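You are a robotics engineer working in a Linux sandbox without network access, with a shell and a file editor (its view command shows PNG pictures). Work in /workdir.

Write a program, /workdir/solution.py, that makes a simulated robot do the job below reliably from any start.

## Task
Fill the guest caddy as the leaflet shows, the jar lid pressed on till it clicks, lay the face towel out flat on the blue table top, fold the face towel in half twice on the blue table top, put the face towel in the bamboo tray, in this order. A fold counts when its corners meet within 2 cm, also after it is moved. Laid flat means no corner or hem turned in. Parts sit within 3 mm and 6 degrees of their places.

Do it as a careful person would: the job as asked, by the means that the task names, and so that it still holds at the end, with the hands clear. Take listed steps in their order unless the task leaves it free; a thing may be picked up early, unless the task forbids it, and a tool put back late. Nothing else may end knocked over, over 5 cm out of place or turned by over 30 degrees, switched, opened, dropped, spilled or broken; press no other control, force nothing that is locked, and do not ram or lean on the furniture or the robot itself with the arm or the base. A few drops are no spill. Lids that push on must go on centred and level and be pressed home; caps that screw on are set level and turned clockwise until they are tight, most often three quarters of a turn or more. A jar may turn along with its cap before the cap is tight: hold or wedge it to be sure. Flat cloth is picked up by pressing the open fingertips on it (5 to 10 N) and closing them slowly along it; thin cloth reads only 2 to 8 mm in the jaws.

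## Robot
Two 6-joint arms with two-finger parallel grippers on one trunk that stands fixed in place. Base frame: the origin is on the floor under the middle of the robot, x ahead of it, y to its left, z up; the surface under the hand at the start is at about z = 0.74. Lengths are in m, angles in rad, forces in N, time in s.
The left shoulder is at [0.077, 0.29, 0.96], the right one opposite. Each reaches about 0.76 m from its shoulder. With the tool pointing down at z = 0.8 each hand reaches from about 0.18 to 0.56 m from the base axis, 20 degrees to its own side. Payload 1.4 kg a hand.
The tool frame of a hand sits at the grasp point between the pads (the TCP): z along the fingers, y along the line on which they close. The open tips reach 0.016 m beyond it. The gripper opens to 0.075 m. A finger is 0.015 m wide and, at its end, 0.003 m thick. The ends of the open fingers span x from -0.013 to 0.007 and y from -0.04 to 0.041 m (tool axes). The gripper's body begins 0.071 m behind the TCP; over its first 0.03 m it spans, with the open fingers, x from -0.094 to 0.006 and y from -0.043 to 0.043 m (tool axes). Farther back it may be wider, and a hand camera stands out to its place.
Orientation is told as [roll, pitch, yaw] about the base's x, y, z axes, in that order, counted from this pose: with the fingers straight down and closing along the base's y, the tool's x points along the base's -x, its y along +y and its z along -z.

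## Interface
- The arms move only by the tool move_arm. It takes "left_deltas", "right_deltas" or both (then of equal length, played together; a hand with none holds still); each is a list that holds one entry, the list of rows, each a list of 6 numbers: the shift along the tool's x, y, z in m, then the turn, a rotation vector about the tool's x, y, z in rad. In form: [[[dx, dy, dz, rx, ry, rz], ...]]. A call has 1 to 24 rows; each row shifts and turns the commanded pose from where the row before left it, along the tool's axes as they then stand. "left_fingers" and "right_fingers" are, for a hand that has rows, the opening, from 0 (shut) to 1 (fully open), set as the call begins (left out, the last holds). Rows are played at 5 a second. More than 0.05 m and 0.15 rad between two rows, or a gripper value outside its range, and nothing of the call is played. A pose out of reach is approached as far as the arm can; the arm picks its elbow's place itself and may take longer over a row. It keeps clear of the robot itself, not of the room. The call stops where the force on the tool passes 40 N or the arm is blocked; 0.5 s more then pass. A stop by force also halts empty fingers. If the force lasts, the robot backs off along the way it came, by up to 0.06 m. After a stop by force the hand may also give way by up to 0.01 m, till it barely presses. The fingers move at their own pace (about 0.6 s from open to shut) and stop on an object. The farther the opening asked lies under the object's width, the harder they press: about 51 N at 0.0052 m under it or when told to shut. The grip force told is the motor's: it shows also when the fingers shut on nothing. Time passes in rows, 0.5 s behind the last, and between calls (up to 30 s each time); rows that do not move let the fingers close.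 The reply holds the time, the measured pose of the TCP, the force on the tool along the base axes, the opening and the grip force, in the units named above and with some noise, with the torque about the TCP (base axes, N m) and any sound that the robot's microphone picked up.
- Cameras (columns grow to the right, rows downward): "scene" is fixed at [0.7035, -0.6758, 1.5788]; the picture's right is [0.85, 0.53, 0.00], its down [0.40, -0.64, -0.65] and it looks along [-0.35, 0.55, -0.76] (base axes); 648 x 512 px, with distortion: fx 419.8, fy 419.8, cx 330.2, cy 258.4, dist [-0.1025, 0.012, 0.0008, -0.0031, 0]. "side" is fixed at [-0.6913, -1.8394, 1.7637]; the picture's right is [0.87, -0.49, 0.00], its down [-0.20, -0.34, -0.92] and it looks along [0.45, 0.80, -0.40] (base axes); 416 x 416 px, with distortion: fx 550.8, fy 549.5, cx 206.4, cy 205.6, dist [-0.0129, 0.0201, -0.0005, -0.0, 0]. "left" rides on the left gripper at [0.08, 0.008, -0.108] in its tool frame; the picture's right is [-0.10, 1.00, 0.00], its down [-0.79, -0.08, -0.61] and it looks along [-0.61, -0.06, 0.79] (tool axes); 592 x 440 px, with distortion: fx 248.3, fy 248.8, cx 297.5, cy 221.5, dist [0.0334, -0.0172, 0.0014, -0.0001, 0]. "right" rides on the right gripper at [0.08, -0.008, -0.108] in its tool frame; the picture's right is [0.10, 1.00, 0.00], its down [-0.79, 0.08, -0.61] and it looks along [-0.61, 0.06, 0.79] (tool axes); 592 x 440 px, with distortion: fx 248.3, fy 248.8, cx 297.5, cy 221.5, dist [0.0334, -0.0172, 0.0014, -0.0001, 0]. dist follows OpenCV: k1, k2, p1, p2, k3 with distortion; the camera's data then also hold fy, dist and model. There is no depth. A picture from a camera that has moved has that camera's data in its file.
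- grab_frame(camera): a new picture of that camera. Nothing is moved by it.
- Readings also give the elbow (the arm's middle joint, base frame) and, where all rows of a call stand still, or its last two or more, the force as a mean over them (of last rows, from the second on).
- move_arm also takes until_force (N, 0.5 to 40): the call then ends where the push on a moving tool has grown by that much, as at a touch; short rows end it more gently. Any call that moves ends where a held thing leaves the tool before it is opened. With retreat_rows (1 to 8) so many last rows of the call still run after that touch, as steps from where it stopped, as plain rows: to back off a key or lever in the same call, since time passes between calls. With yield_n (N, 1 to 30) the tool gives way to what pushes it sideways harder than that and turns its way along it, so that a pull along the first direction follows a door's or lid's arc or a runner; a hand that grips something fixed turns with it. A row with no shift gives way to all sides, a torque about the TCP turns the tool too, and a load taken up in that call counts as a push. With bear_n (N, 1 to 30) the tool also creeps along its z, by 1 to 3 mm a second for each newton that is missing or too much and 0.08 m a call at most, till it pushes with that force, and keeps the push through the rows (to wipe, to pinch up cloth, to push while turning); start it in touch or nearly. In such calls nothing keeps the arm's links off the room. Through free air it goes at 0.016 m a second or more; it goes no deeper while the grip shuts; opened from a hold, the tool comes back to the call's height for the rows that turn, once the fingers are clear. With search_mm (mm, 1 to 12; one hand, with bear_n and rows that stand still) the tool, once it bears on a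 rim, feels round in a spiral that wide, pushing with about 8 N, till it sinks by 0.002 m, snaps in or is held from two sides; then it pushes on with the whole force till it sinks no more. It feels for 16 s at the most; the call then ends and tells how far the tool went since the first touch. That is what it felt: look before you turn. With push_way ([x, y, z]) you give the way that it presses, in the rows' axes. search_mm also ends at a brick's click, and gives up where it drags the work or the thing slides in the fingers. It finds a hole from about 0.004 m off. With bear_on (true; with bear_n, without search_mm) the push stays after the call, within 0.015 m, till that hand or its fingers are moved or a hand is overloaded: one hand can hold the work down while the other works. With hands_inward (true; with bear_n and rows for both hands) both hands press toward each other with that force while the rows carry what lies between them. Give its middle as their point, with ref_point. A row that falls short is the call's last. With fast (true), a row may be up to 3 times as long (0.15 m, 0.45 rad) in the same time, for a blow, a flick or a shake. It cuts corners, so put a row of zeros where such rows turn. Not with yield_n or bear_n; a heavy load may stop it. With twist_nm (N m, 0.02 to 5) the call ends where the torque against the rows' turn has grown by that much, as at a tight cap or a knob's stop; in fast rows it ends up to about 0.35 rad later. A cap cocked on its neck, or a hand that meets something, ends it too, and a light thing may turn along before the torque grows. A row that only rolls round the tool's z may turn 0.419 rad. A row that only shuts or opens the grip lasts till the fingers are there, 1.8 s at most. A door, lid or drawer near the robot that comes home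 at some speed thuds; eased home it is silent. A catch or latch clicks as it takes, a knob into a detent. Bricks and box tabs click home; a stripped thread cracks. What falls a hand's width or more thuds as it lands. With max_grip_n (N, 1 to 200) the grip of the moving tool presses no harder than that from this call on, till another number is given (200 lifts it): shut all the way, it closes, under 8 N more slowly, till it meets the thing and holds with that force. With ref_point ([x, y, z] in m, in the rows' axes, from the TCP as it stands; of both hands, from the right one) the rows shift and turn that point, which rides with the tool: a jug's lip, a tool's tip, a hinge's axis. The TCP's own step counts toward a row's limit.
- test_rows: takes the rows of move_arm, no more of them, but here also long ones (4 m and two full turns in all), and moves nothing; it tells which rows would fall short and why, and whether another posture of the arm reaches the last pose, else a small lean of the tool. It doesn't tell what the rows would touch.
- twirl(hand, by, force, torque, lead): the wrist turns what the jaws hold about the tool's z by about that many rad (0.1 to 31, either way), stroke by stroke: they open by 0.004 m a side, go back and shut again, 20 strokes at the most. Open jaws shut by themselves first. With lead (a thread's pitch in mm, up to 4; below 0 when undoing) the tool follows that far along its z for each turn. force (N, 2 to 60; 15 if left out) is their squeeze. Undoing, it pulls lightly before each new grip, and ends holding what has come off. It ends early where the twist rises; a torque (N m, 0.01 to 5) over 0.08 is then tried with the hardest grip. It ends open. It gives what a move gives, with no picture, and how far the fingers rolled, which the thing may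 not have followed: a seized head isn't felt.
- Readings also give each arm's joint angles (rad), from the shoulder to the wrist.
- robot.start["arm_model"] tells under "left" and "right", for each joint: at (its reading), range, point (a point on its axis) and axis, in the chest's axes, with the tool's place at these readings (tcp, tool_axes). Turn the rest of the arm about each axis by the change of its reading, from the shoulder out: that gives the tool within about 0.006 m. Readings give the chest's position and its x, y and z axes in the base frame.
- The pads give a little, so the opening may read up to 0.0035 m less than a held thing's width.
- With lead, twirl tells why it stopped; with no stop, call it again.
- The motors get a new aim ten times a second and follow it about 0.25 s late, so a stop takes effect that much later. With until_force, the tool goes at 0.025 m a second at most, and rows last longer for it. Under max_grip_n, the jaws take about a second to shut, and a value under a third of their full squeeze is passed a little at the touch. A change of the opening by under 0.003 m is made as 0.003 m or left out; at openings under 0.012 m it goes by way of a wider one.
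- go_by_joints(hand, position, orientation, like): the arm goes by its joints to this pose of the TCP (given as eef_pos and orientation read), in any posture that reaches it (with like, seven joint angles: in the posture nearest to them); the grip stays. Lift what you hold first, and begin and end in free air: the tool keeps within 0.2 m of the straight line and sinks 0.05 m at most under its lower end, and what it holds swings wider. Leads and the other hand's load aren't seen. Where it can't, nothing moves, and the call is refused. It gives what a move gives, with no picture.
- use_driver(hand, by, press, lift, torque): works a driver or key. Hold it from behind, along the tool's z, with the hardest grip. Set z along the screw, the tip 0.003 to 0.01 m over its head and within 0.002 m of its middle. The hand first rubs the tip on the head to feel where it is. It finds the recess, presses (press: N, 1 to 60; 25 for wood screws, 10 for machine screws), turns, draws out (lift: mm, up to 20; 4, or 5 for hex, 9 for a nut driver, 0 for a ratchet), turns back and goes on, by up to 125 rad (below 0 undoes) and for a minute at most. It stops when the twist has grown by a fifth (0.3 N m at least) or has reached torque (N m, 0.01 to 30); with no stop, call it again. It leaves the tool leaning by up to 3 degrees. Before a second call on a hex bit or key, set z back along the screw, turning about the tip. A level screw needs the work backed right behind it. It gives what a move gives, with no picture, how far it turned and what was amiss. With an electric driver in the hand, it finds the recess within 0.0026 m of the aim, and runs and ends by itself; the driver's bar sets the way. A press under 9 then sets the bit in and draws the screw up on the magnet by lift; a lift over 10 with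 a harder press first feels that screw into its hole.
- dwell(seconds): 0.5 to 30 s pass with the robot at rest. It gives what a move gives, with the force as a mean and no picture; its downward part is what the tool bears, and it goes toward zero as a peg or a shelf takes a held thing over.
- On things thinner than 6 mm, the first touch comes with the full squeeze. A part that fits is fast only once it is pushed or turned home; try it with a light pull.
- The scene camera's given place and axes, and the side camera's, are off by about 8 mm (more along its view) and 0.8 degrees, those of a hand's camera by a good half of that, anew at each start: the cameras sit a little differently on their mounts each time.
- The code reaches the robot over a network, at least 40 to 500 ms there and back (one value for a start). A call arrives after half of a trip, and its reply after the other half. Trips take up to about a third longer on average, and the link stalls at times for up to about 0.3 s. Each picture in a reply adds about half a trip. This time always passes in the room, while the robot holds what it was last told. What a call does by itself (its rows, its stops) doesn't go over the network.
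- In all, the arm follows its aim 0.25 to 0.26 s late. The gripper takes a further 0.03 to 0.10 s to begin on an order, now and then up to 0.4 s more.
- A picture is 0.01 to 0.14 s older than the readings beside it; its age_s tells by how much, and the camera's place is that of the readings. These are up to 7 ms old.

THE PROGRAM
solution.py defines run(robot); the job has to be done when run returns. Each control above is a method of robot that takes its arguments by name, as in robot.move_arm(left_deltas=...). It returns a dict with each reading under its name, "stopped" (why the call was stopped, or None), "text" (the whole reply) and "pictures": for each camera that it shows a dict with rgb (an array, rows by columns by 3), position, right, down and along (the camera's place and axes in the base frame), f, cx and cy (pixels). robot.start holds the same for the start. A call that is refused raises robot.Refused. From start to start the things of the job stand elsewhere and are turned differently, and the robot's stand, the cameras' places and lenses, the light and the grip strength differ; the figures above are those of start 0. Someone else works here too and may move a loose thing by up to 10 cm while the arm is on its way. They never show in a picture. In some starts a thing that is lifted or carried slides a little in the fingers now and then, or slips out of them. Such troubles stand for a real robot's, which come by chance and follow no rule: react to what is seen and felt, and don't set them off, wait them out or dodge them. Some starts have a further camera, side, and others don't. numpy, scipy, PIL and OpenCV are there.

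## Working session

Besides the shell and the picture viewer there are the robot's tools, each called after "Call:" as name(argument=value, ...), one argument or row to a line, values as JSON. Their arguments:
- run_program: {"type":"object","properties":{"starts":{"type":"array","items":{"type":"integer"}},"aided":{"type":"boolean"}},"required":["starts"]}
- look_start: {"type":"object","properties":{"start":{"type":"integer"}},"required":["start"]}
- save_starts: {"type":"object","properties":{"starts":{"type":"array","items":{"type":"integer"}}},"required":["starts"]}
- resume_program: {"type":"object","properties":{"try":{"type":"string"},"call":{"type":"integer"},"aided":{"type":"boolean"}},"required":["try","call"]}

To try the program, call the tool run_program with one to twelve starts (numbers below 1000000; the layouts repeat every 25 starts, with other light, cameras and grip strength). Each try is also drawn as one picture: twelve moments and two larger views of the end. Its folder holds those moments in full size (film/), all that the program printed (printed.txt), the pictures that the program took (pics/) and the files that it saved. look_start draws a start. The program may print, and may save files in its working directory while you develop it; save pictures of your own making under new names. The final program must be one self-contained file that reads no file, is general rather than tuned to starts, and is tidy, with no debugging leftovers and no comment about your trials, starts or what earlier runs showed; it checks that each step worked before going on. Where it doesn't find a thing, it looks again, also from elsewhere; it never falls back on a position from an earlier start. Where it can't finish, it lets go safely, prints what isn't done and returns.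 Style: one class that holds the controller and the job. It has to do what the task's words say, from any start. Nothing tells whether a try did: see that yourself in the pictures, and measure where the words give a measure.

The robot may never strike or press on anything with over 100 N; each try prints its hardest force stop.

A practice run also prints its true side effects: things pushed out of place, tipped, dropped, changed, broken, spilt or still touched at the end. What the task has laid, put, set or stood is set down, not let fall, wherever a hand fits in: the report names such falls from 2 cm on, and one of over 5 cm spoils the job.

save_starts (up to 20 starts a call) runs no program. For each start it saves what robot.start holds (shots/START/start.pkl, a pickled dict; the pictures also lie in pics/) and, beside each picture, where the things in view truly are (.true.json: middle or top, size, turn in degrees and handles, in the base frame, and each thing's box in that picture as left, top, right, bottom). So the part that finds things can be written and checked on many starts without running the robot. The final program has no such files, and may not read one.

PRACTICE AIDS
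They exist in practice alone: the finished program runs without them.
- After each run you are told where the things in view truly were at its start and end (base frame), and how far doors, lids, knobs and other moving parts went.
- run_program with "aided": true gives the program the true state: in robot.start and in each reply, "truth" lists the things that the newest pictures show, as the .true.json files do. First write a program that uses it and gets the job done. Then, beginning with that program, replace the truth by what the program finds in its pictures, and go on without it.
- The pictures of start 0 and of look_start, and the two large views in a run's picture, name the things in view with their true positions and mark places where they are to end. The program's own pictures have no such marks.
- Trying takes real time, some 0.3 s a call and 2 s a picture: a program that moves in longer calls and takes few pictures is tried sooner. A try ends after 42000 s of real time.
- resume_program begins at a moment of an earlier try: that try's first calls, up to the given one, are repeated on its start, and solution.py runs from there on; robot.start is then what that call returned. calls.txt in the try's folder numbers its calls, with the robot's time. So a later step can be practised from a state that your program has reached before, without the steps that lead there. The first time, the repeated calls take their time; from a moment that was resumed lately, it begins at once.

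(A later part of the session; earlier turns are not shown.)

```bash
cd /workdir; cat > /tmp/e.py <<'E'
import sys; sys.path.insert(0,'/workdir/dev')
from ed import edit
edit('src/70_towel.py',
('def best_lay(self, cloth, square, tried):','def best_lay(self, cloth, square):'),
('for middle in tried)','for middle in self.hems_tried)'),
('    def spread_out','    # ------------------------------------------------------------------------ folding','''    def spread_out(self, cloth, square):
        """One step towards a flat towel: lays it out by a hem, draws in a hem that is too far off,
        or shakes other corners out."""
        likely, plan = hems(cloth)[:1], self.best_lay(cloth, square)
        if plan:
            self.hems_tried.append(np.mean([plan[hand].take.corners[0].xy for hand in HANDS], 0))
            self.lay(plan, square)
            self.hems_tried.append(square[:2].mean(0))
            return
        self.hems_tried, self.tugs = [], self.tugs + 1
        if likely and likely[0].doubt < 2.5 and self.tugs % 3:
            hand, corner = max(zip(HANDS, likely[0].ends),
                               key=lambda end: norm(self.arms[end[0]].points[0, :2] - end[1].xy))
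            self.tug([corner], square, 0.05, hand)
        else:
            corners = sorted(cloth_corners(cloth), key=lambda corner: corner.doubt)
            corners += [Record(xy=xy, inward=unit(cloth.middle - xy)) for xy in cloth.points[::120]]
            self.tug(np.roll(corners, -(self.tugs // 2 % 4)), square, 0.36)

'''),
('points, brought, spoilt, tried = square + [0.04, 0.0], 0, 0, []','points, brought, spoilt = square + [0.04, 0.0], 0, 0'),
('brought, tried = folds + 1, []','brought, self.hems_tried = folds + 1, []'),
('self.spread_out(cloth, square, tried)','self.spread_out(cloth, square)'))
edit('src/50_core.py',('''        self.table_front = self.leaflet = self.heap = None
''','''        self.table_front = self.leaflet = self.heap = None
        self.hems_tried, self.tugs = [], 0
'''))
edit('src/57_plan.py',
('''            if leeway < -0.012:
                raise''','''            if leeway < -0.012 and len(goals) > 1:
                self.park("left")
                self.travel({"right": goals["right"]}, opening)
                return self.travel({"left": goals["left"]}, opening)
            if leeway < -0.012:
                raise'''))
E
python /tmp/e.py; cat > dev/t_lay.py <<'E'
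# kinematic dry run of the lay from the heap and from each hem of the flat towel
from t_dry import *
GuestCaddyJob.lay.__globals__['near_corner']=lambda v,c:c.xy
GuestCaddyJob.pinch.__defaults__=(lambda v,c:c.xy,)+GuestCaddyJob.pinch.__defaults__[1:]
def run(J,hem,sq,go):
    plan=J.plan_lay(Record(ends=hem),sq)
    if not plan: return 'NONE'
    over=plan['left'].take.corners[0].xy is not hem[0].xy and norm(plan['left'].take.corners[0].xy-hem[0].xy)>.01
    o='%s%s'%('F'*int(over),','.join('%.1f/%.1f>%.1f'%(*p.take.attitude[:2],p.put.attitude[0]) for p in plan.values()))+' c%.1f'%plan_cost(plan)
    if go:
        J.notes=[];J.step=0;J.gap=1
        try: J.lay(plan,sq); J.park(*HANDS)
        except Trouble as e: o+=' TROUBLE %s'%e
        o+=' g%d %s'%(1000*J.gap,' '.join(n for n in J.notes if '!' in n))
    return o
for s in [int(a) for a in sys.argv[1:]] or range(25):
    J=full_job(s); dry(J); J.notes=[]; J.step=0; J.park(*HANDS); T=layout(s); sq=J.towel_place(); t0=time.time()
    if 'face towel' not in T: print(s,'no towel'); continue
    c=np.array(T['face towel']['own_corners'])[:,:2]; h=heading(c[2]-c[3])
    heap=[Record(xy=c[3],inward=yawed(h-.07)[:2,0],turn=1.6),Record(xy=c[2],inward=yawed(h+np.pi+.25)[:2,0],turn=2.)]
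    C=corners_of(sq)
    print(s,'%.2f,%.2f'%tuple(sq[0]),'heap',run(J,heap,sq,1),'| near',run(J,C[:2],sq,1),'|',*[n+' '+run(J,[C[i],C[(i+1)%4]],sq,0)+' |' for n,i in (('R',1),('far',2),('L',3))],'%ds'%(time.time()-t0),flush=True)
E
cd dev; (timeout 570 python t_lay.py 0 1 2 3 5 6 7 8 9 > /tmp/a.txt 2>&1 &); timeout 570 python t_lay.py 14 15 17 18 19 20 21 22 11 > /tmp/b.txt 2>&1; sleep 5; cat /tmp/a.txt /tmp/b.txt
```

```text
0 0.24,0.04 heap -0.2/0.0>0.0,0.1/0.0>-1.6 c1.9 g30  | near -1.6/0.0>-1.6,-1.6/0.0>-1.6 c0.6 g27  | R NONE | far F0.0/0.3>0.0,1.6/0.0>1.6 c2.7 | L F-0.0/-0.2>-1.6,1.6/0.6>-0.0 c3.1 | 12s
1 0.29,0.00 heap -1.7/0.5>-1.6,0.2/0.0>-1.6 c0.9 g28  | near -1.6/0.0>-1.6,1.6/0.0>1.6 c0.4 g26  | R NONE | far F0.0/0.6>0.0,1.6/0.0>1.6 c2.9 | L NONE | 12s
2 0.29,0.10 heap 0.1/0.0>0.0,0.4/0.0>-1.6 c1.7 g16  | near -1.6/0.0>-1.6,1.6/0.0>1.6 c0.4 g18  | R NONE | far F0.0/0.5>0.0,-1.6/0.0>-1.6 c2.8 | L -0.0/0.5>1.6,3.1/-0.2>-1.6 c1.9 | 11s
3 0.30,0.09 heap NONE | near 1.5/-0.2>1.5,1.5/0.0>1.5 c1.1 g49  | R NONE | far NONE | L NONE | 7s
5 0.34,0.10 heap 1.5/-0.2>1.6,0.2/0.6>-1.6 c2.0 g31  | near -1.6/0.0>-1.6,1.6/0.0>1.6 c0.4 g23  | R NONE | far F0.0/0.6>0.0,-0.0/0.5>-0.0 c4.2 | L NONE | 10s
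6 0.23,0.15 heap 1.5/-0.4>1.6,0.3/0.3>-1.6 c2.4 g60  | near 1.6/-0.4>1.6,1.6/0.0>1.6 c1.5 g58  | R NONE | far F-1.6/0.0>-1.6,-1.6/0.0>-1.6 c1.7 | L NONE | 11s
7 0.24,-0.05 heap -2.0/0.5>-1.6,-0.0/0.0>-1.6 c0.9 g26  | near -1.6/0.0>-1.6,1.6/0.0>1.6 c0.5 g31  | R NONE | far F0.0/0.6>0.0,1.6/0.0>1.6 c3.1 | L NONE | 12s
8 0.24,0.00 heap -2.0/0.3>-1.6,-0.1/0.0>-1.6 c0.8 g27  | near -1.6/0.0>-1.6,1.6/0.0>1.6 c0.4 g22  | R NONE | far F0.0/0.5>0.0,1.6/0.0>1.6 c2.9 | L NONE | 12s
14 0.29,-0.05 heap -0.2/0.7>0.0,0.1/0.1>-1.6 c2.5 g41  | near -1.6/0.0>-1.6,1.6/0.0>1.6 c0.5 g32  | R NONE | far F0.0/0.7>0.0,1.6/0.0>1.6 c3.0 | L F-0.0/0.0>-1.6,1.6/0.7>-0.0 c2.8 | 12s
15 0.28,0.12 heap 0.2/0.0>0.0,0.5/0.0>-1.6 c1.7 g33  | near -1.6/0.0>-1.6,-1.6/0.0>-1.6 c0.7 g31  | R NONE | far F0.0/0.7>0.0,-1.6/0.0>-1.6 c3.1 | L -0.0/0.7>1.6,3.1/-0.2>-1.6 c2.2 | 11s
17 0.28,0.05 heap 0.1/0.1>0.0,0.4/0.1>-1.6 c2.0 g26  | near -1.6/0.0>-1.6,1.6/0.0>1.6 c0.4 g21  | R NONE | far NONE | L NONE | 12s
18 0.28,-0.02 heap 0.0/0.1>0.0,0.4/0.1>-1.6 c2.0 g30  | near -1.6/0.0>-1.6,1.6/0.0>1.6 c0.4 g28  | R NONE | far F0.0/0.6>0.0,1.6/0.0>1.6 c2.9 | L F-0.0/0.0>-1.6,1.6/0.7>-0.0 c2.8 | 13s
19 0.34,-0.05 heap NONE | near -1.6/0.0>-1.6,1.6/0.0>1.6 c0.5 g34  | R NONE | far NONE | L NONE | 7s
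20 0.20,0.10 heap NONE | near 0.0/-0.4>0.0,-0.0/-0.4>-0.0 c3.9 g79  | R NONE | far F-1.6/0.0>-1.6,-1.6/0.0>-1.6 c1.5 | L NONE | 8s
21 0.29,0.15 heap -0.3/0.1>0.0,0.0/0.3>-1.6 c2.3 g40  | near 1.6/-0.2>1.6,1.6/0.0>1.6 c1.1 g48  | R NONE | far F0.0/0.3>0.0,1.6/0.5>1.6 c2.9 | L NONE | 11s
22 0.34,0.00 heap 0.0/0.3>0.0,0.3/0.1>-1.6 c2.1 g28  | near -1.6/0.0>-1.6,1.6/0.0>1.6 c0.5 g29  | R NONE | far NONE | L NONE | 11s
11 0.29,0.05 heap -1.3/0.5>-1.6,0.6/0.3>-1.6 c1.2 g29  | near -1.6/0.0>-1.6,1.6/0.0>1.6 c0.4 g21  | R NONE | far F0.0/0.5>0.0,1.6/0.1>1.6 c2.8 | L NONE | 11s
```

```bash
cd /workdir/dev; cat /tmp/a.txt | tail -1; cat > /tmp/t.py <<'E'
import sys; sys.path.insert(0,'/workdir/dev')
from t_flip import *
for s in range(25):
    T=layout(s); c=T.get('guest caddy',{}).get('centre'); l=T.get('leaflet'); t=T.get('face towel')
    if c is None: c=np.array(T['bamboo tray']['centre'][:2])+[.075,.66]
    o=''
    if l:
        a=yawed(np.radians(l['yaw']+90)); m=np.array(l['centre'])-a[:,0]*.0965; o='foot %s %s'%((m-.21*a[:,1])[:2],(m+.21*a[:,1])[:2])
    print(s,'t %.2f %.2f'%(c[0]+.1,c[1]-.31),o,'c3,c2',t and np.array(t['own_corners'])[[3,2],:2].ravel(),[(k,np.array(v['centre'][:2]).round(2).tolist()) for k,v in T.items() if 'plant' in k or 'clock' in k])
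E
python /tmp/t.py
```

```text
9 0.24,0.10 heap -0.0/0.1>0.0,0.3/0.3>-1.6 c2.3 g33  | near -1.6/0.0>-1.6,-1.6/0.0>-1.6 c0.7 g29  | R NONE | far F0.0/0.1>0.0,1.6/0.0>1.6 c2.5 | L F-0.0/-0.2>-1.6,1.6/0.7>-0.0 c3.2 | 11s
0 t 0.58 -0.07 foot [ 0.58 -0.01] [0.6  0.41] c3,c2 [ 0.32 -0.01  0.45 -0.2 ] []
1 t 0.63 -0.12  c3,c2 [ 0.39 -0.12  0.55 -0.3 ] []
2 t 0.63 -0.02  c3,c2 [ 0.33 -0.07  0.53 -0.21] []
3 t 0.53 0.03 foot [0.5  0.08] [0.54 0.5 ] c3,c2 [ 0.25  0.05  0.45 -0.08] []
4 t 0.58 0.03 foot [0.57 0.1 ] [0.56 0.52] c3,c2 [ 0.32  0.03  0.47 -0.14] []
5 t 0.68 -0.02  c3,c2 [ 0.49  0.02  0.65 -0.15] []
6 t 0.58 0.03 foot [0.56 0.1 ] [0.59 0.52] c3,c2 [ 0.41  0.06  0.58 -0.1 ] []
7 t 0.58 -0.17  c3,c2 [ 0.34 -0.16  0.45 -0.37] []
8 t 0.58 -0.12  c3,c2 [ 0.35 -0.11  0.45 -0.32] []
9 t 0.58 -0.02  c3,c2 [ 0.41 -0.01  0.58 -0.17] []
10 t 0.58 -0.02 foot [0.57 0.13] [0.6  0.55] c3,c2 [ 0.35  0.03  0.46 -0.19] []
11 t 0.63 -0.07  c3,c2 [ 0.39 -0.14  0.6  -0.24] []
12 t 0.58 0.03  c3,c2 [ 0.38 -0.02  0.57 -0.15] []
13 t 0.63 -0.07 foot [ 0.62 -0.09] [0.62 0.33] c3,c2 [ 0.39 -0.01  0.51 -0.21] []
14 t 0.63 -0.17  c3,c2 [ 0.44 -0.16  0.58 -0.34] []
15 t 0.53 0.03 foot [0.53 0.18] [0.66 0.58] c3,c2 [ 0.28  0.04  0.48 -0.08] []
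16 t 0.53 0.03 foot [0.57 0.01] [0.57 0.43] c3,c2 [ 0.28  0.05  0.45 -0.1 ] []
17 t 0.53 -0.07 foot [0.5  0.09] [0.54 0.51] c3,c2 [ 0.36 -0.08  0.55 -0.22] []
18 t 0.53 -0.12 foot [0.62 0.01] [0.56 0.42] c3,c2 [ 0.37 -0.09  0.55 -0.24] []
19 t 0.68 -0.17  c3,c2 [ 0.42 -0.23  0.63 -0.35] []
20 t 0.53 -0.02  c3,c2 [ 0.21 -0.07  0.41 -0.2 ] []
21 t 0.63 0.03  c3,c2 [ 0.46  0.06  0.58 -0.15] []
22 t 0.68 -0.12  c3,c2 [ 0.38 -0.11  0.56 -0.26] []
23 t 0.53 -0.12 foot [ 0.62 -0.02] [0.51 0.38] c3,c2 [ 0.27 -0.09  0.46 -0.23] []Traceback (most recent call last):
  File "/tmp/t.py", line 5, in <module>
    if c is None: c=np.array(T['bamboo tray']['centre'][:2])+[.075,.66]
                             ~^^^^^^^^^^^^^^^
KeyError: 'bamboo tray'
```

```bash
cd /workdir; ls; wc -l src/*.py; ls dev; ls runs | tail -15
```

```text
__pycache__
dev
pics
runs
shots
solution.py
src
start0
view
    28 src/00_head.py
   125 src/10_geom.py
    78 src/20_shapes.py
   287 src/30_vision.py
   200 src/35_cloth.py
   122 src/37_body.py
   205 src/50_core.py
   109 src/55_move.py
   121 src/57_plan.py
    75 src/60_find.py
   132 src/65_parts.py
   478 src/70_towel.py
  1960 total
base.py
build.sh
cam.py
colstat.py
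drops.py
e1.py
e2.py
e3.py
ed.py
errm.py
f1p.py
f2.py
firsts.py
fits.pkl
folds.py
harness.py
hp.py
lays.py
ld.py
lg.sh
lib.py
montage.py
pics.py
rs.py
see.sh
seq.sh
sights.py
sim.py
smoke.py
snaps.sh
spy.py
src_old_api
stack.py
t_a.py
t_arms.py
t_cl.py
t_cl2.py
t_cor.py
t_dry.py
t_err.py
t_filt.py
t_fing.py
t_flip.py
t_fric.py
t_hang.py
t_heap.py
t_kp.py
t_lay.py
t_leaf.py
t_miss.py
t_pe.py
t_pin.py
t_plan.py
t_plan2.py
t_press.py
t_put.py
t_room.py
t_sc.py
t_self.py
t_self2.py
t_self3.py
t_top.py
t_tp.py
t_tr.py
t_tr2.py
t_tw.py
t_two.py
tt.py
v0.py
x1.py
x10.py
x11.py
x12.py
x13.py
x14.py
x2.py
x3.py
x4.py
x5.py
x6.py
x7.py
x8.py
x9.py
xc.py
xr.py
xt.py
xw.py
047_start76
047_start81
047_start90
048_start1
048_start15
048_start26
048_start31
048_start40
048_start51
048_start56
048_start6
048_start65
048_start76
048_start81
048_start90
```

```bash
cd /workdir; cat src/00_head.py src/10_geom.py src/20_shapes.py src/50_core.py
```

```text
"""Fills the guest caddy, then lays the face towel flat, folds it twice and puts it in the tray.

All poses are in the base frame.  The arms' readings and the cameras' mounts are a few degrees
off, so one Kalman filter learns their errors from the outlines of the caddy and the tray; each
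grasp and each insertion is then aimed from a picture taken just before it.
"""
from contextlib import suppress
from functools import partial
from itertools import permutations, product
from types import SimpleNamespace as Record

import cv2
import numpy as np
from scipy.ndimage import gaussian_filter1d, map_coordinates, maximum_filter1d
from scipy.spatial.distance import cdist
from scipy.spatial.transform import Rotation

TABLE = 0.74
SAFE = 0.885    # an empty hand with its TCP above this passes over all things
UP = np.array([0.0, 0.0, 1.0])
OPENING = 0.075
HANDS = ("left", "right")
SIDE = {"left": 1.0, "right": -1.0}
OTHER = {"left": "right", "right": "left"}


class Trouble(Exception):
    """A step that cannot be done as things stand."""


# ---------------------------------------------------------------------------- geometry

DOWN = np.diag([-1.0, 1.0, -1.0])


def rot(vector):
    return cv2.Rodrigues(np.array(vector, float))[0]


def rotvec(matrix):
    return Rotation.from_matrix(matrix).as_rotvec()


def yawed(angle):
    return rot([0.0, 0.0, angle])


def tool_axes(yaw=0.0, pitch=0.0, roll=0.0):
    """Axes of a hand that faces the way of yaw; its fingers point ahead by pitch, left by roll."""
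    return yawed(yaw) @ rot([roll, 0.0, 0.0]) @ rot([0.0, -pitch, 0.0]) @ DOWN


def heading(vector):
    return float(np.arctan2(vector[1], vector[0]))


def wrap(angle, period=2 * np.pi):
    return (angle + period / 2) % period - period / 2


def norm(vector):
    return np.linalg.norm(vector, axis=-1)


def unit(vector):
    return vector / np.maximum(norm(vector), 1e-12)[..., None]


def skew(v):
    return np.array([[0.0, -v[2], v[1]], [v[2], 0.0, -v[0]], [-v[1], v[0], 0.0]])


def at(xy, z):
    return np.array([xy[0], xy[1], z], float)


def turned_left(xy):
    return np.stack([-xy[..., 1], xy[..., 0]], -1)


def ring(half_x, half_y, corner, z, count=32):
    """Points round a rectangle with rounded corners; a circle where all three sizes agree."""
    angles = (np.arange(count) + 0.5) * 2 * np.pi / count
    way = np.column_stack([np.cos(angles), np.sin(angles)])
    xy = np.sign(way) * [half_x - corner, half_y - corner] + corner * way
    return np.column_stack([xy, np.full(count, z)])


def circle(radius, z):
    return ring(radius, radius, radius, z)


def resampled(points, step, closed=True):
    """Evenly spread points along a polyline, and its direction at each."""
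    ends = np.roll(points, -1, 0) if closed else points[1:]
    starts = points[:len(ends)]
    lengths = norm(ends - starts)
    run = np.concatenate([[0.0], np.cumsum(lengths)])
    where = np.arange(step / 2, run[-1], step)
    i = np.searchsorted(run, where, side="right") - 1
    ways = unit(ends - starts)[i]
    return starts[i] + ways * (where - run[i])[:, None], ways


def chain(model, chest):
    """The arm's six joints as lines in the base frame."""
    used = [i for i, axis in enumerate(model["axis"]) if any(axis)]
    return Record(
        used=used, zero=np.array(model["at"])[used], limits=np.array(model["range"])[used],
        points=np.array(model["point"])[used] + chest, axes=unit(np.array(model["axis"])[used]),
        tcp=np.array(model["tcp"]) + chest, tool=rot(rotvec(np.array(model["tool_axes"]).T)))


def forward(arm, q):
    """TCP, tool axes, joint points and joint axes at the angles q."""
    turn, shift = np.eye(3), np.zeros(3)
    points, axes = np.empty((6, 3)), np.empty((6, 3))
    for i in range(6):
        points[i], axes[i] = turn @ arm.points[i] + shift, turn @ arm.axes[i]
        turn = turn @ rot(arm.axes[i] * (q[i] - arm.zero[i]))
        shift = points[i] - turn @ arm.points[i]
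    return turn @ arm.tcp + shift, turn @ arm.tool, points, axes


def jacobian(tcp, points, axes):
    """Turn and shift of the TCP (six rows) for each joint (six columns)."""
    return np.vstack([axes.T, np.cross(axes, tcp - points).T])


def inverse(arm, p, axes, q, margin=0.0):
    """Joint angles for a pose, starting from q, and by how much they miss it."""
    weight = np.array([0.3, 0.3, 0.3, 1.0, 1.0, 1.0])
    low, high = arm.limits[:, 0] + margin, arm.limits[:, 1] - margin
    miss = np.inf
    for _ in range(40):
        tcp, tool, points, lines = forward(arm, q)
        error = weight * np.concatenate([cv2.Rodrigues(axes @ tool.T)[0].ravel(), p - tcp])
        before, miss = miss, norm(error)
        if miss < 5e-5 or abs(before - miss) < 1e-3 * miss:
            break
        slope = weight[:, None] * jacobian(tcp, points, lines)
        step = np.linalg.solve(slope.T @ slope + 1e-4 * np.eye(6), slope.T @ error)
        q = np.clip(q + step * min(1.0, 0.5 / np.abs(step).max()), low, high)
    return q, miss


def reach(arm, p, axes, margin=0.0):
    """Like inverse, from the arm's usual posture turned towards the pose."""
    swing = heading(p - arm.points[0]) - heading(arm.tcp - arm.points[0])
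    q = arm.zero.copy()
    q[0] += swing * arm.axes[0, 2]
    q[5] = wrap(q[5] + (heading(axes[:, 1]) - heading(arm.tool[:, 1]) - swing) * arm.axes[5, 2])
    return inverse(arm, p, axes, q, margin)


# ---------------------------------------------------------------------------- the things

# Colours as log(red / green) and log(blue / green), counted from the table's, with their spread.
COLOURS = {
    "table": (0.0, 0.0, 0.075, 0.075), "white": (0.125, -0.16, 0.09, 0.11),
    "wood": (0.3, -0.53, 0.17, 0.24), "towel": (0.32, -1.15, 0.25, 0.33),
    "pink": (0.45, -0.04, 0.19, 0.16), "purple": (0.38, 0.38, 0.22, 0.22),
    "teal": (-0.65, -0.09, 0.42, 0.17), "green": (-0.28, -0.54, 0.22, 0.27),
}


def shape(colours, bodies, size, lines=(), period=None):
    """A thing as convex bodies (their corners), with edges that are bright on their left side.

    size is half its length along x and y, and its height; period is the least turn that
    leaves it looking the same, or None for a round thing.
    """
    edges = [resampled(line, 0.004) for line in lines] or [(np.empty((0, 3)), np.empty((0, 3)))]
    return Record(colours=colours, bodies=[np.vstack(body) for body in bodies], period=period,
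                  size=np.array(size), edges=np.vstack([e[0] for e in edges]),
                  ways=np.vstack([e[1] for e in edges]))


# Where each part belongs: along the caddy's y, and the height of its foot over the table.
SEATS = {"dish": (-0.0315, 0.008), "soap": (-0.0315, 0.022), "jar": (0.0335, 0.008),
         "lid": (0.0335, 0.050), "bottle": (-0.0945, 0.008), "mug": (0.0935, 0.008)}
RECESSES = {"dish": (0.0367, 0.0267, 0.0005), "jar": (0.0226,) * 3, "bottle": (0.0167,) * 3,
            "mug": (0.0247,) * 3}
SHAPES = {
    "caddy": shape(["wood"], [[ring(0.048, 0.13, 0.0, z, 4) for z in (0.0, 0.022)]],
                   (0.048, 0.13, 0.022), period=2 * np.pi,
                   lines=[ring(0.048, 0.13, 0.0, 0.022, 4)]
                   + [ring(*size, 0.0205)[::-1] + [0, SEATS[part][0], 0]
                      for part, size in RECESSES.items()]),
    "tray": shape(["wood"], [[ring(0.105, 0.105, 0.011, z) for z in (0.0, 0.022)]],
                  (0.105, 0.105, 0.022), period=np.pi / 2,
                  lines=[ring(0.105, 0.105, 0.011, 0.022), ring(0.1, 0.1, 0.007, 0.022)[::-1]]),
    "dish": shape(["white"], [[ring(0.036, 0.026, 0.003, z, 16) for z in (0.001, 0.0255)]],
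                  (0.036, 0.026, 0.026), period=np.pi),
    "soap": shape(["pink"], [[ring(0.028 - d, 0.0185 - d, 0.005 - d, z, 16) for d, z in
                              ((0.003, 0.0), (0.0, 0.004), (0.0, 0.018), (0.003, 0.022))]],
                  (0.028, 0.0185, 0.022), period=np.pi),
    "jar": shape(["white"], [[circle(0.0218, 0.001), circle(0.0218, 0.043)],
                             [circle(0.0195, 0.043), circle(0.0195, 0.054)]],
                 (0.022, 0.022, 0.054)),
    "lid": shape(["purple"], [[circle(0.023, 0.0), circle(0.023, 0.015)]], (0.023, 0.023, 0.015)),
    "bottle": shape(["green", "white"], [[circle(0.0158, 0.0), circle(0.0158, 0.066)],
                                         [circle(0.01, 0.07), circle(0.01, 0.089)]],
                    (0.016, 0.016, 0.089)),
    "mug": shape(["teal"], [[circle(0.024, 0.0), circle(0.027, 0.085)]], (0.027, 0.027, 0.085)),
}


def hold(name, height, width, depth, bed=("caddy",), force=25.0):
    """How a part is held: the height of the fingers' ends over its foot and its width there;
    how deep it goes into its seat, and what the fingers may come near to there."""
    return Record(height=height, width=width, depth=depth, bed=bed, force=force,
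                  rise=SHAPES[name].size[2] - height + 0.03)


HOLDS = {"dish": hold("dish", 0.016, 0.052, 0.014),
         "soap": hold("soap", 0.011, 0.037, 0.012, ("caddy", "dish")),
         "jar": hold("jar", 0.028, 0.044, 0.014),
         "lid": hold("lid", 0.004, 0.046, 0.012, ("jar",)),
         "bottle": hold("bottle", 0.042, 0.032, 0.014),
         "mug": hold("mug", 0.064, 0.053, 0.014)}

# The open finger on the side of +y as its camera sees it: up the back, over the tip, down the pad.
FINGER_LINE = np.array([
    [0.006, 0.0523, -0.0289], [0.006, 0.0478, -0.0189], [0.006, 0.0444, -0.0089],
    [0.006, 0.0428, 0.0011], [0.007, 0.0401, 0.0111], [0.0072, 0.0375, 0.0111],
    [-0.007, 0.0375, 0.0111], [-0.0146, 0.0375, 0.0031], [-0.0275, 0.0376, -0.0149]])


def on_table(x, y):
    return 0.12 < x < 0.85 and -0.8 < y < 0.7


# ---------------------------------------------------------------------------- the controller

# What the filter holds.  For each arm: the lasting and the passing errors of its joint readings,
# the turn and shift of its camera on the mount, and the shift of the whole arm.  Then x, y and
# yaw of the caddy and of the tray.
LASTING = {"left": np.arange(0, 6), "right": np.arange(21, 27)}
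PASSING = {"left": np.arange(6, 12), "right": np.arange(27, 33)}
MOUNT = {"left": np.arange(12, 18), "right": np.arange(33, 39)}
SHIFT = {"left": np.arange(18, 21), "right": np.arange(39, 42)}
LANDMARK = {"caddy": np.arange(42, 45), "tray": np.arange(45, 48)}
PASSING_SPREAD = np.array([0.0015, 0.002, 0.002, 0.002, 0.002, 0.003])

STIFFNESS = np.array([80.0, 80.0, 80.0, 40.0, 10.0, 10.0])   # of the joints, N m per rad
LAG = np.array([0.005, 0.012, 0.008, 0.008, 0.006, 0.006])   # of a joint behind its aim, rad

# Where the hands look from at first: x, y, yaw and pitch.
LOOKOUTS = {
    "left": [(0.38, 0.26, 0.0, 0.25), (0.37, 0.42, 1.2, 0.0), (0.36, 0.2, -1.1, 0.0),
             (0.27, 0.44, 0.1, 0.0)],
    "right": [(0.29, -0.36, 0.0, 0.05), (0.39, -0.42, -0.9, 0.0), (0.38, -0.34, 0.9, 0.0),
              (0.39, -0.08, 0.8, 0.25)]}
PITCHES = (0.0, 0.15, 0.3, 0.45, 0.6, 0.7, -0.2, -0.4)


class GuestCaddyJob:
    """The robot's controller, and the job in terms of it."""

    def __init__(self, robot):
        self.robot, self.reading = robot, robot.start
        chest = np.array(robot.start["chest position"])
        self.arms = {hand: chain(robot.start["arm_model"][hand], chest) for hand in HANDS}
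        self.aims = {hand: self.angles(hand) for hand in HANDS}
        self.adrift = set()
        self.last_seen = dict(self.aims)
        self.mean, self.spread = np.zeros(48), np.zeros((48, 48))
        self.cameras, self.table = {}, {}
        for hand in HANDS:
            self.reset(LASTING[hand], [0.02, 0.02, 0.025, 0.05, 0.05, 0.05])
            self.reset(SHIFT[hand], [0.003] * 3)
            # Straight ahead of the shoulder the readings put the TCP within millimetres, so the
            # two errors largely cancel there.
            arm = self.arms[hand]
            ahead = reach(arm, at(arm.points[0] + [0.34, 0.0, 0.0], TABLE + 0.06), DOWN)[0]
            tcp, _, *joints = forward(arm, ahead)
            tie = np.eye(len(self.mean))
            tie[np.ix_(SHIFT[hand], LASTING[hand])] = -jacobian(tcp, *joints)[3:]
            self.spread = tie @ self.spread @ tie.T
            self.reset(PASSING[hand], PASSING_SPREAD)
            self.reset(MOUNT[hand], [0.008] * 3 + [0.005] * 3)
            view = make_view(robot.start["pictures"][hand])
            p, axes = self.read_pose(hand)
            self.cameras[hand] = ((view.place - p) @ axes, view.axes @ axes)
            self.table[hand] = np.array([130.0, 145.0, 160.0])
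        self.fingers_seen = set()
        self.things = {}
        self.held = {}
        self.table_front = self.leaflet = self.heap = None
        self.hems_tried, self.tugs = [], 0

    # ------------------------------------------------------------------------ where the arms are

    def read_pose(self, hand):
        turn = Rotation.from_euler("xyz", self.reading[hand + "_orientation"])
        return np.array(self.reading[hand + "_eef_pos"]), turn.as_matrix() @ DOWN

    def angles(self, hand, pose=None):
        """The joint angles that go with a pose as it is read, by default the present one."""
        arm = self.arms[hand]
        near = np.array(self.reading[hand + "_joint angles"])[arm.used]
        return inverse(arm, *(pose or self.read_pose(hand)), near, margin=-0.1)[0]

    def true_arm(self, hand):
        """The chain that turns the angles read into the true pose."""
        arm, shift = self.arms[hand], self.mean[SHIFT[hand]]
        zero = arm.zero - self.mean[LASTING[hand]] - self.mean[PASSING[hand]]
        return Record(**{**vars(arm), "zero": zero, "points": arm.points + shift,
                         "tcp": arm.tcp + shift})

    def pose(self, hand):
        """The TCP and the tool's axes as they truly are."""
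        return forward(self.true_arm(hand), self.angles(hand))[:2]

    def reset(self, entries, spread, mean=0.0):
        self.spread[entries, :] = self.spread[:, entries] = 0.0
        self.spread[entries, entries] = np.square(spread)
        self.mean[entries] = mean

    def learn(self, slope, before, fit):
        """Takes a fit into the filter; before is the covariance that the fit began with."""
        gain = self.spread @ slope.T @ np.linalg.inv(before)
        self.mean += gain @ fit.twist
        self.spread -= gain @ (before - fit.spread) @ gain.T
        self.spread = (self.spread + self.spread.T) / 2
        for name, entries in LANDMARK.items():
            if name in self.things:
                x, y, yaw = self.mean[entries]
                self.things[name] = Record(p=np.array([x, y, TABLE]), axes=yawed(yaw))

    def place_camera(self, view):
        """Gives a hand's view the place that its camera truly had, as far as that is known."""
        view.tcp, view.tool, *view.joints = forward(self.true_arm(view.hand), view.angles)
        (place, axes), mount = self.cameras[view.hand], self.mean[MOUNT[view.hand]]
        view.place = view.tcp + view.tool @ (place + mount[3:])
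        view.axes = axes @ rot(mount[:3]).T @ view.tool.T

    def view_slope(self, view, p, rides=False):
        """How the filter's entries turn and shift a thing at p in the view."""
        slope, hand = np.zeros((6, len(self.mean))), view.hand
        slope[:3, MOUNT[hand][:3]] = slope[3:, MOUNT[hand][3:]] = -view.tool
        slope[3:, MOUNT[hand][:3]] = skew(p - view.place) @ view.tool
        if not rides:
            slope[:, LASTING[hand]] = slope[:, PASSING[hand]] = -jacobian(p, *view.joints)
            slope[3:, SHIFT[hand]] = -np.eye(3)
        return slope

    # ------------------------------------------------------------------------ looking

    def picture(self, hand):
        """A picture from a hand; the best of a few where they come overexposed."""
        views = []
        while len(views) < 4 and all(glare(view) > 0.12 for view in views):
            views.append(make_view(self.robot.grab_frame(camera=hand)["pictures"][hand]))
        return min(views, key=glare)

    def look(self, hand):
        """A new picture from a hand, with all that it tells of the arm's errors taken in."""
        view = self.picture(hand)
        place, axes = self.cameras[hand]
        tool = view.axes.T @ axes
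        view.hand, view.angles = hand, self.angles(hand, (view.place - tool @ place, tool))
        kept = np.exp(-np.abs(view.angles - self.last_seen[hand]).max() / 0.3)
        entries = PASSING[hand]
        self.mean[entries] *= kept
        self.spread[entries, :] *= kept
        self.spread[:, entries] *= kept
        self.spread[entries, entries] += (1.05 - kept ** 2) * PASSING_SPREAD ** 2
        self.last_seen[hand] = view.angles
        self.place_camera(view)
        colour = table_colour(view)
        self.table[hand] = self.table[hand] if colour is None else colour
        balance(view, self.table[hand])
        if hand not in self.fingers_seen and self.reading[hand + "_opening"] > 0.074:
            self.see_fingers(view)
        view.own = hand_mask(view, self.reading[hand + "_opening"])
        view.landmarks = [name for name in LANDMARK if self.see_landmark(view, name)]
        return view

    def see_fingers(self, view):
        slope = self.view_slope(view, view.tcp, rides=True)
        before = slope @ self.spread @ slope.T + np.diag([0.004] * 3 + [0.0005] * 3) ** 2
        fit = fit_fingers(view, view.tcp, view.tool, before)
        if fit.share > 0.8:
            self.learn(slope, before, fit)
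            self.place_camera(view)
            self.fingers_seen.add(view.hand)

    def covered(self, view, *but):
        """Mask of what hides other things in the view: the robot and the parts."""
        things = [(name, thing.p, thing.axes) for name, thing in self.things.items()
                  if name in SEATS and name not in but and name not in self.held]
        for name, grip in self.held.items():
            if name not in but and grip.hand == view.hand:
                things.append((name, view.tcp + view.tool @ grip.p, view.tool @ grip.axes))
        return hidden_by(view, things)

    def see_landmark(self, view, name):
        """Fits the caddy or the tray where it is known to be; failing that, wherever it shows."""
        hidden, entries = self.covered(view), LANDMARK[name]
        mask = colour_mask(view, SHAPES[name].colours)
        if name in self.things:
            thing = self.things[name]
            if overlap(view, name, mask, hidden, thing.p, thing.axes)[1] < 0.3:
                return False
            self.spread[entries, entries] += np.square([0.0002, 0.0002, 0.001])
            found = locate(view, name, [self.mean[entries]], hidden)
            if found and self.fit_landmark(view, name, hidden, found):
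                return True
        found = locate(view, name, blob_seeds(view, name, hidden, on_table), hidden)
        if found is None or found.score < 0.45:
            return False
        saved = self.mean.copy(), self.spread.copy(), dict(self.things)
        yaw = wrap(heading(found.axes[:, 0]), min(SHAPES[name].period, np.pi))
        for half_turn in (0.0, np.pi)[:1 + (name == "caddy")]:
            found.axes = yawed(yaw + half_turn)
            self.reset(entries, [0.1, 0.1, 0.3], [*found.p[:2], yaw + half_turn])
            self.things[name] = found
            if self.fit_landmark(view, name, hidden, found, least=130):
                return True
        self.mean, self.spread, self.things = saved
        return False

    def fit_landmark(self, view, name, hidden, start, least=50):
        thing = self.things[name]
        slope = self.view_slope(view, thing.p)
        slope[[3, 4, 2], LANDMARK[name]] = 1.0
        before = slope @ self.spread @ slope.T + np.diag([0.001] * 3 + [0.0002] * 3) ** 2
        fit = fit_thing(view, name, thing.p, thing.axes, before, hidden, start)
        surprise = fit.twist @ np.linalg.solve(before, fit.twist)
        if fit.share < 0.6 or fit.count < least or surprise > 60:
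            return False
        self.learn(slope, before, fit)
        self.place_camera(view)
        return True
```

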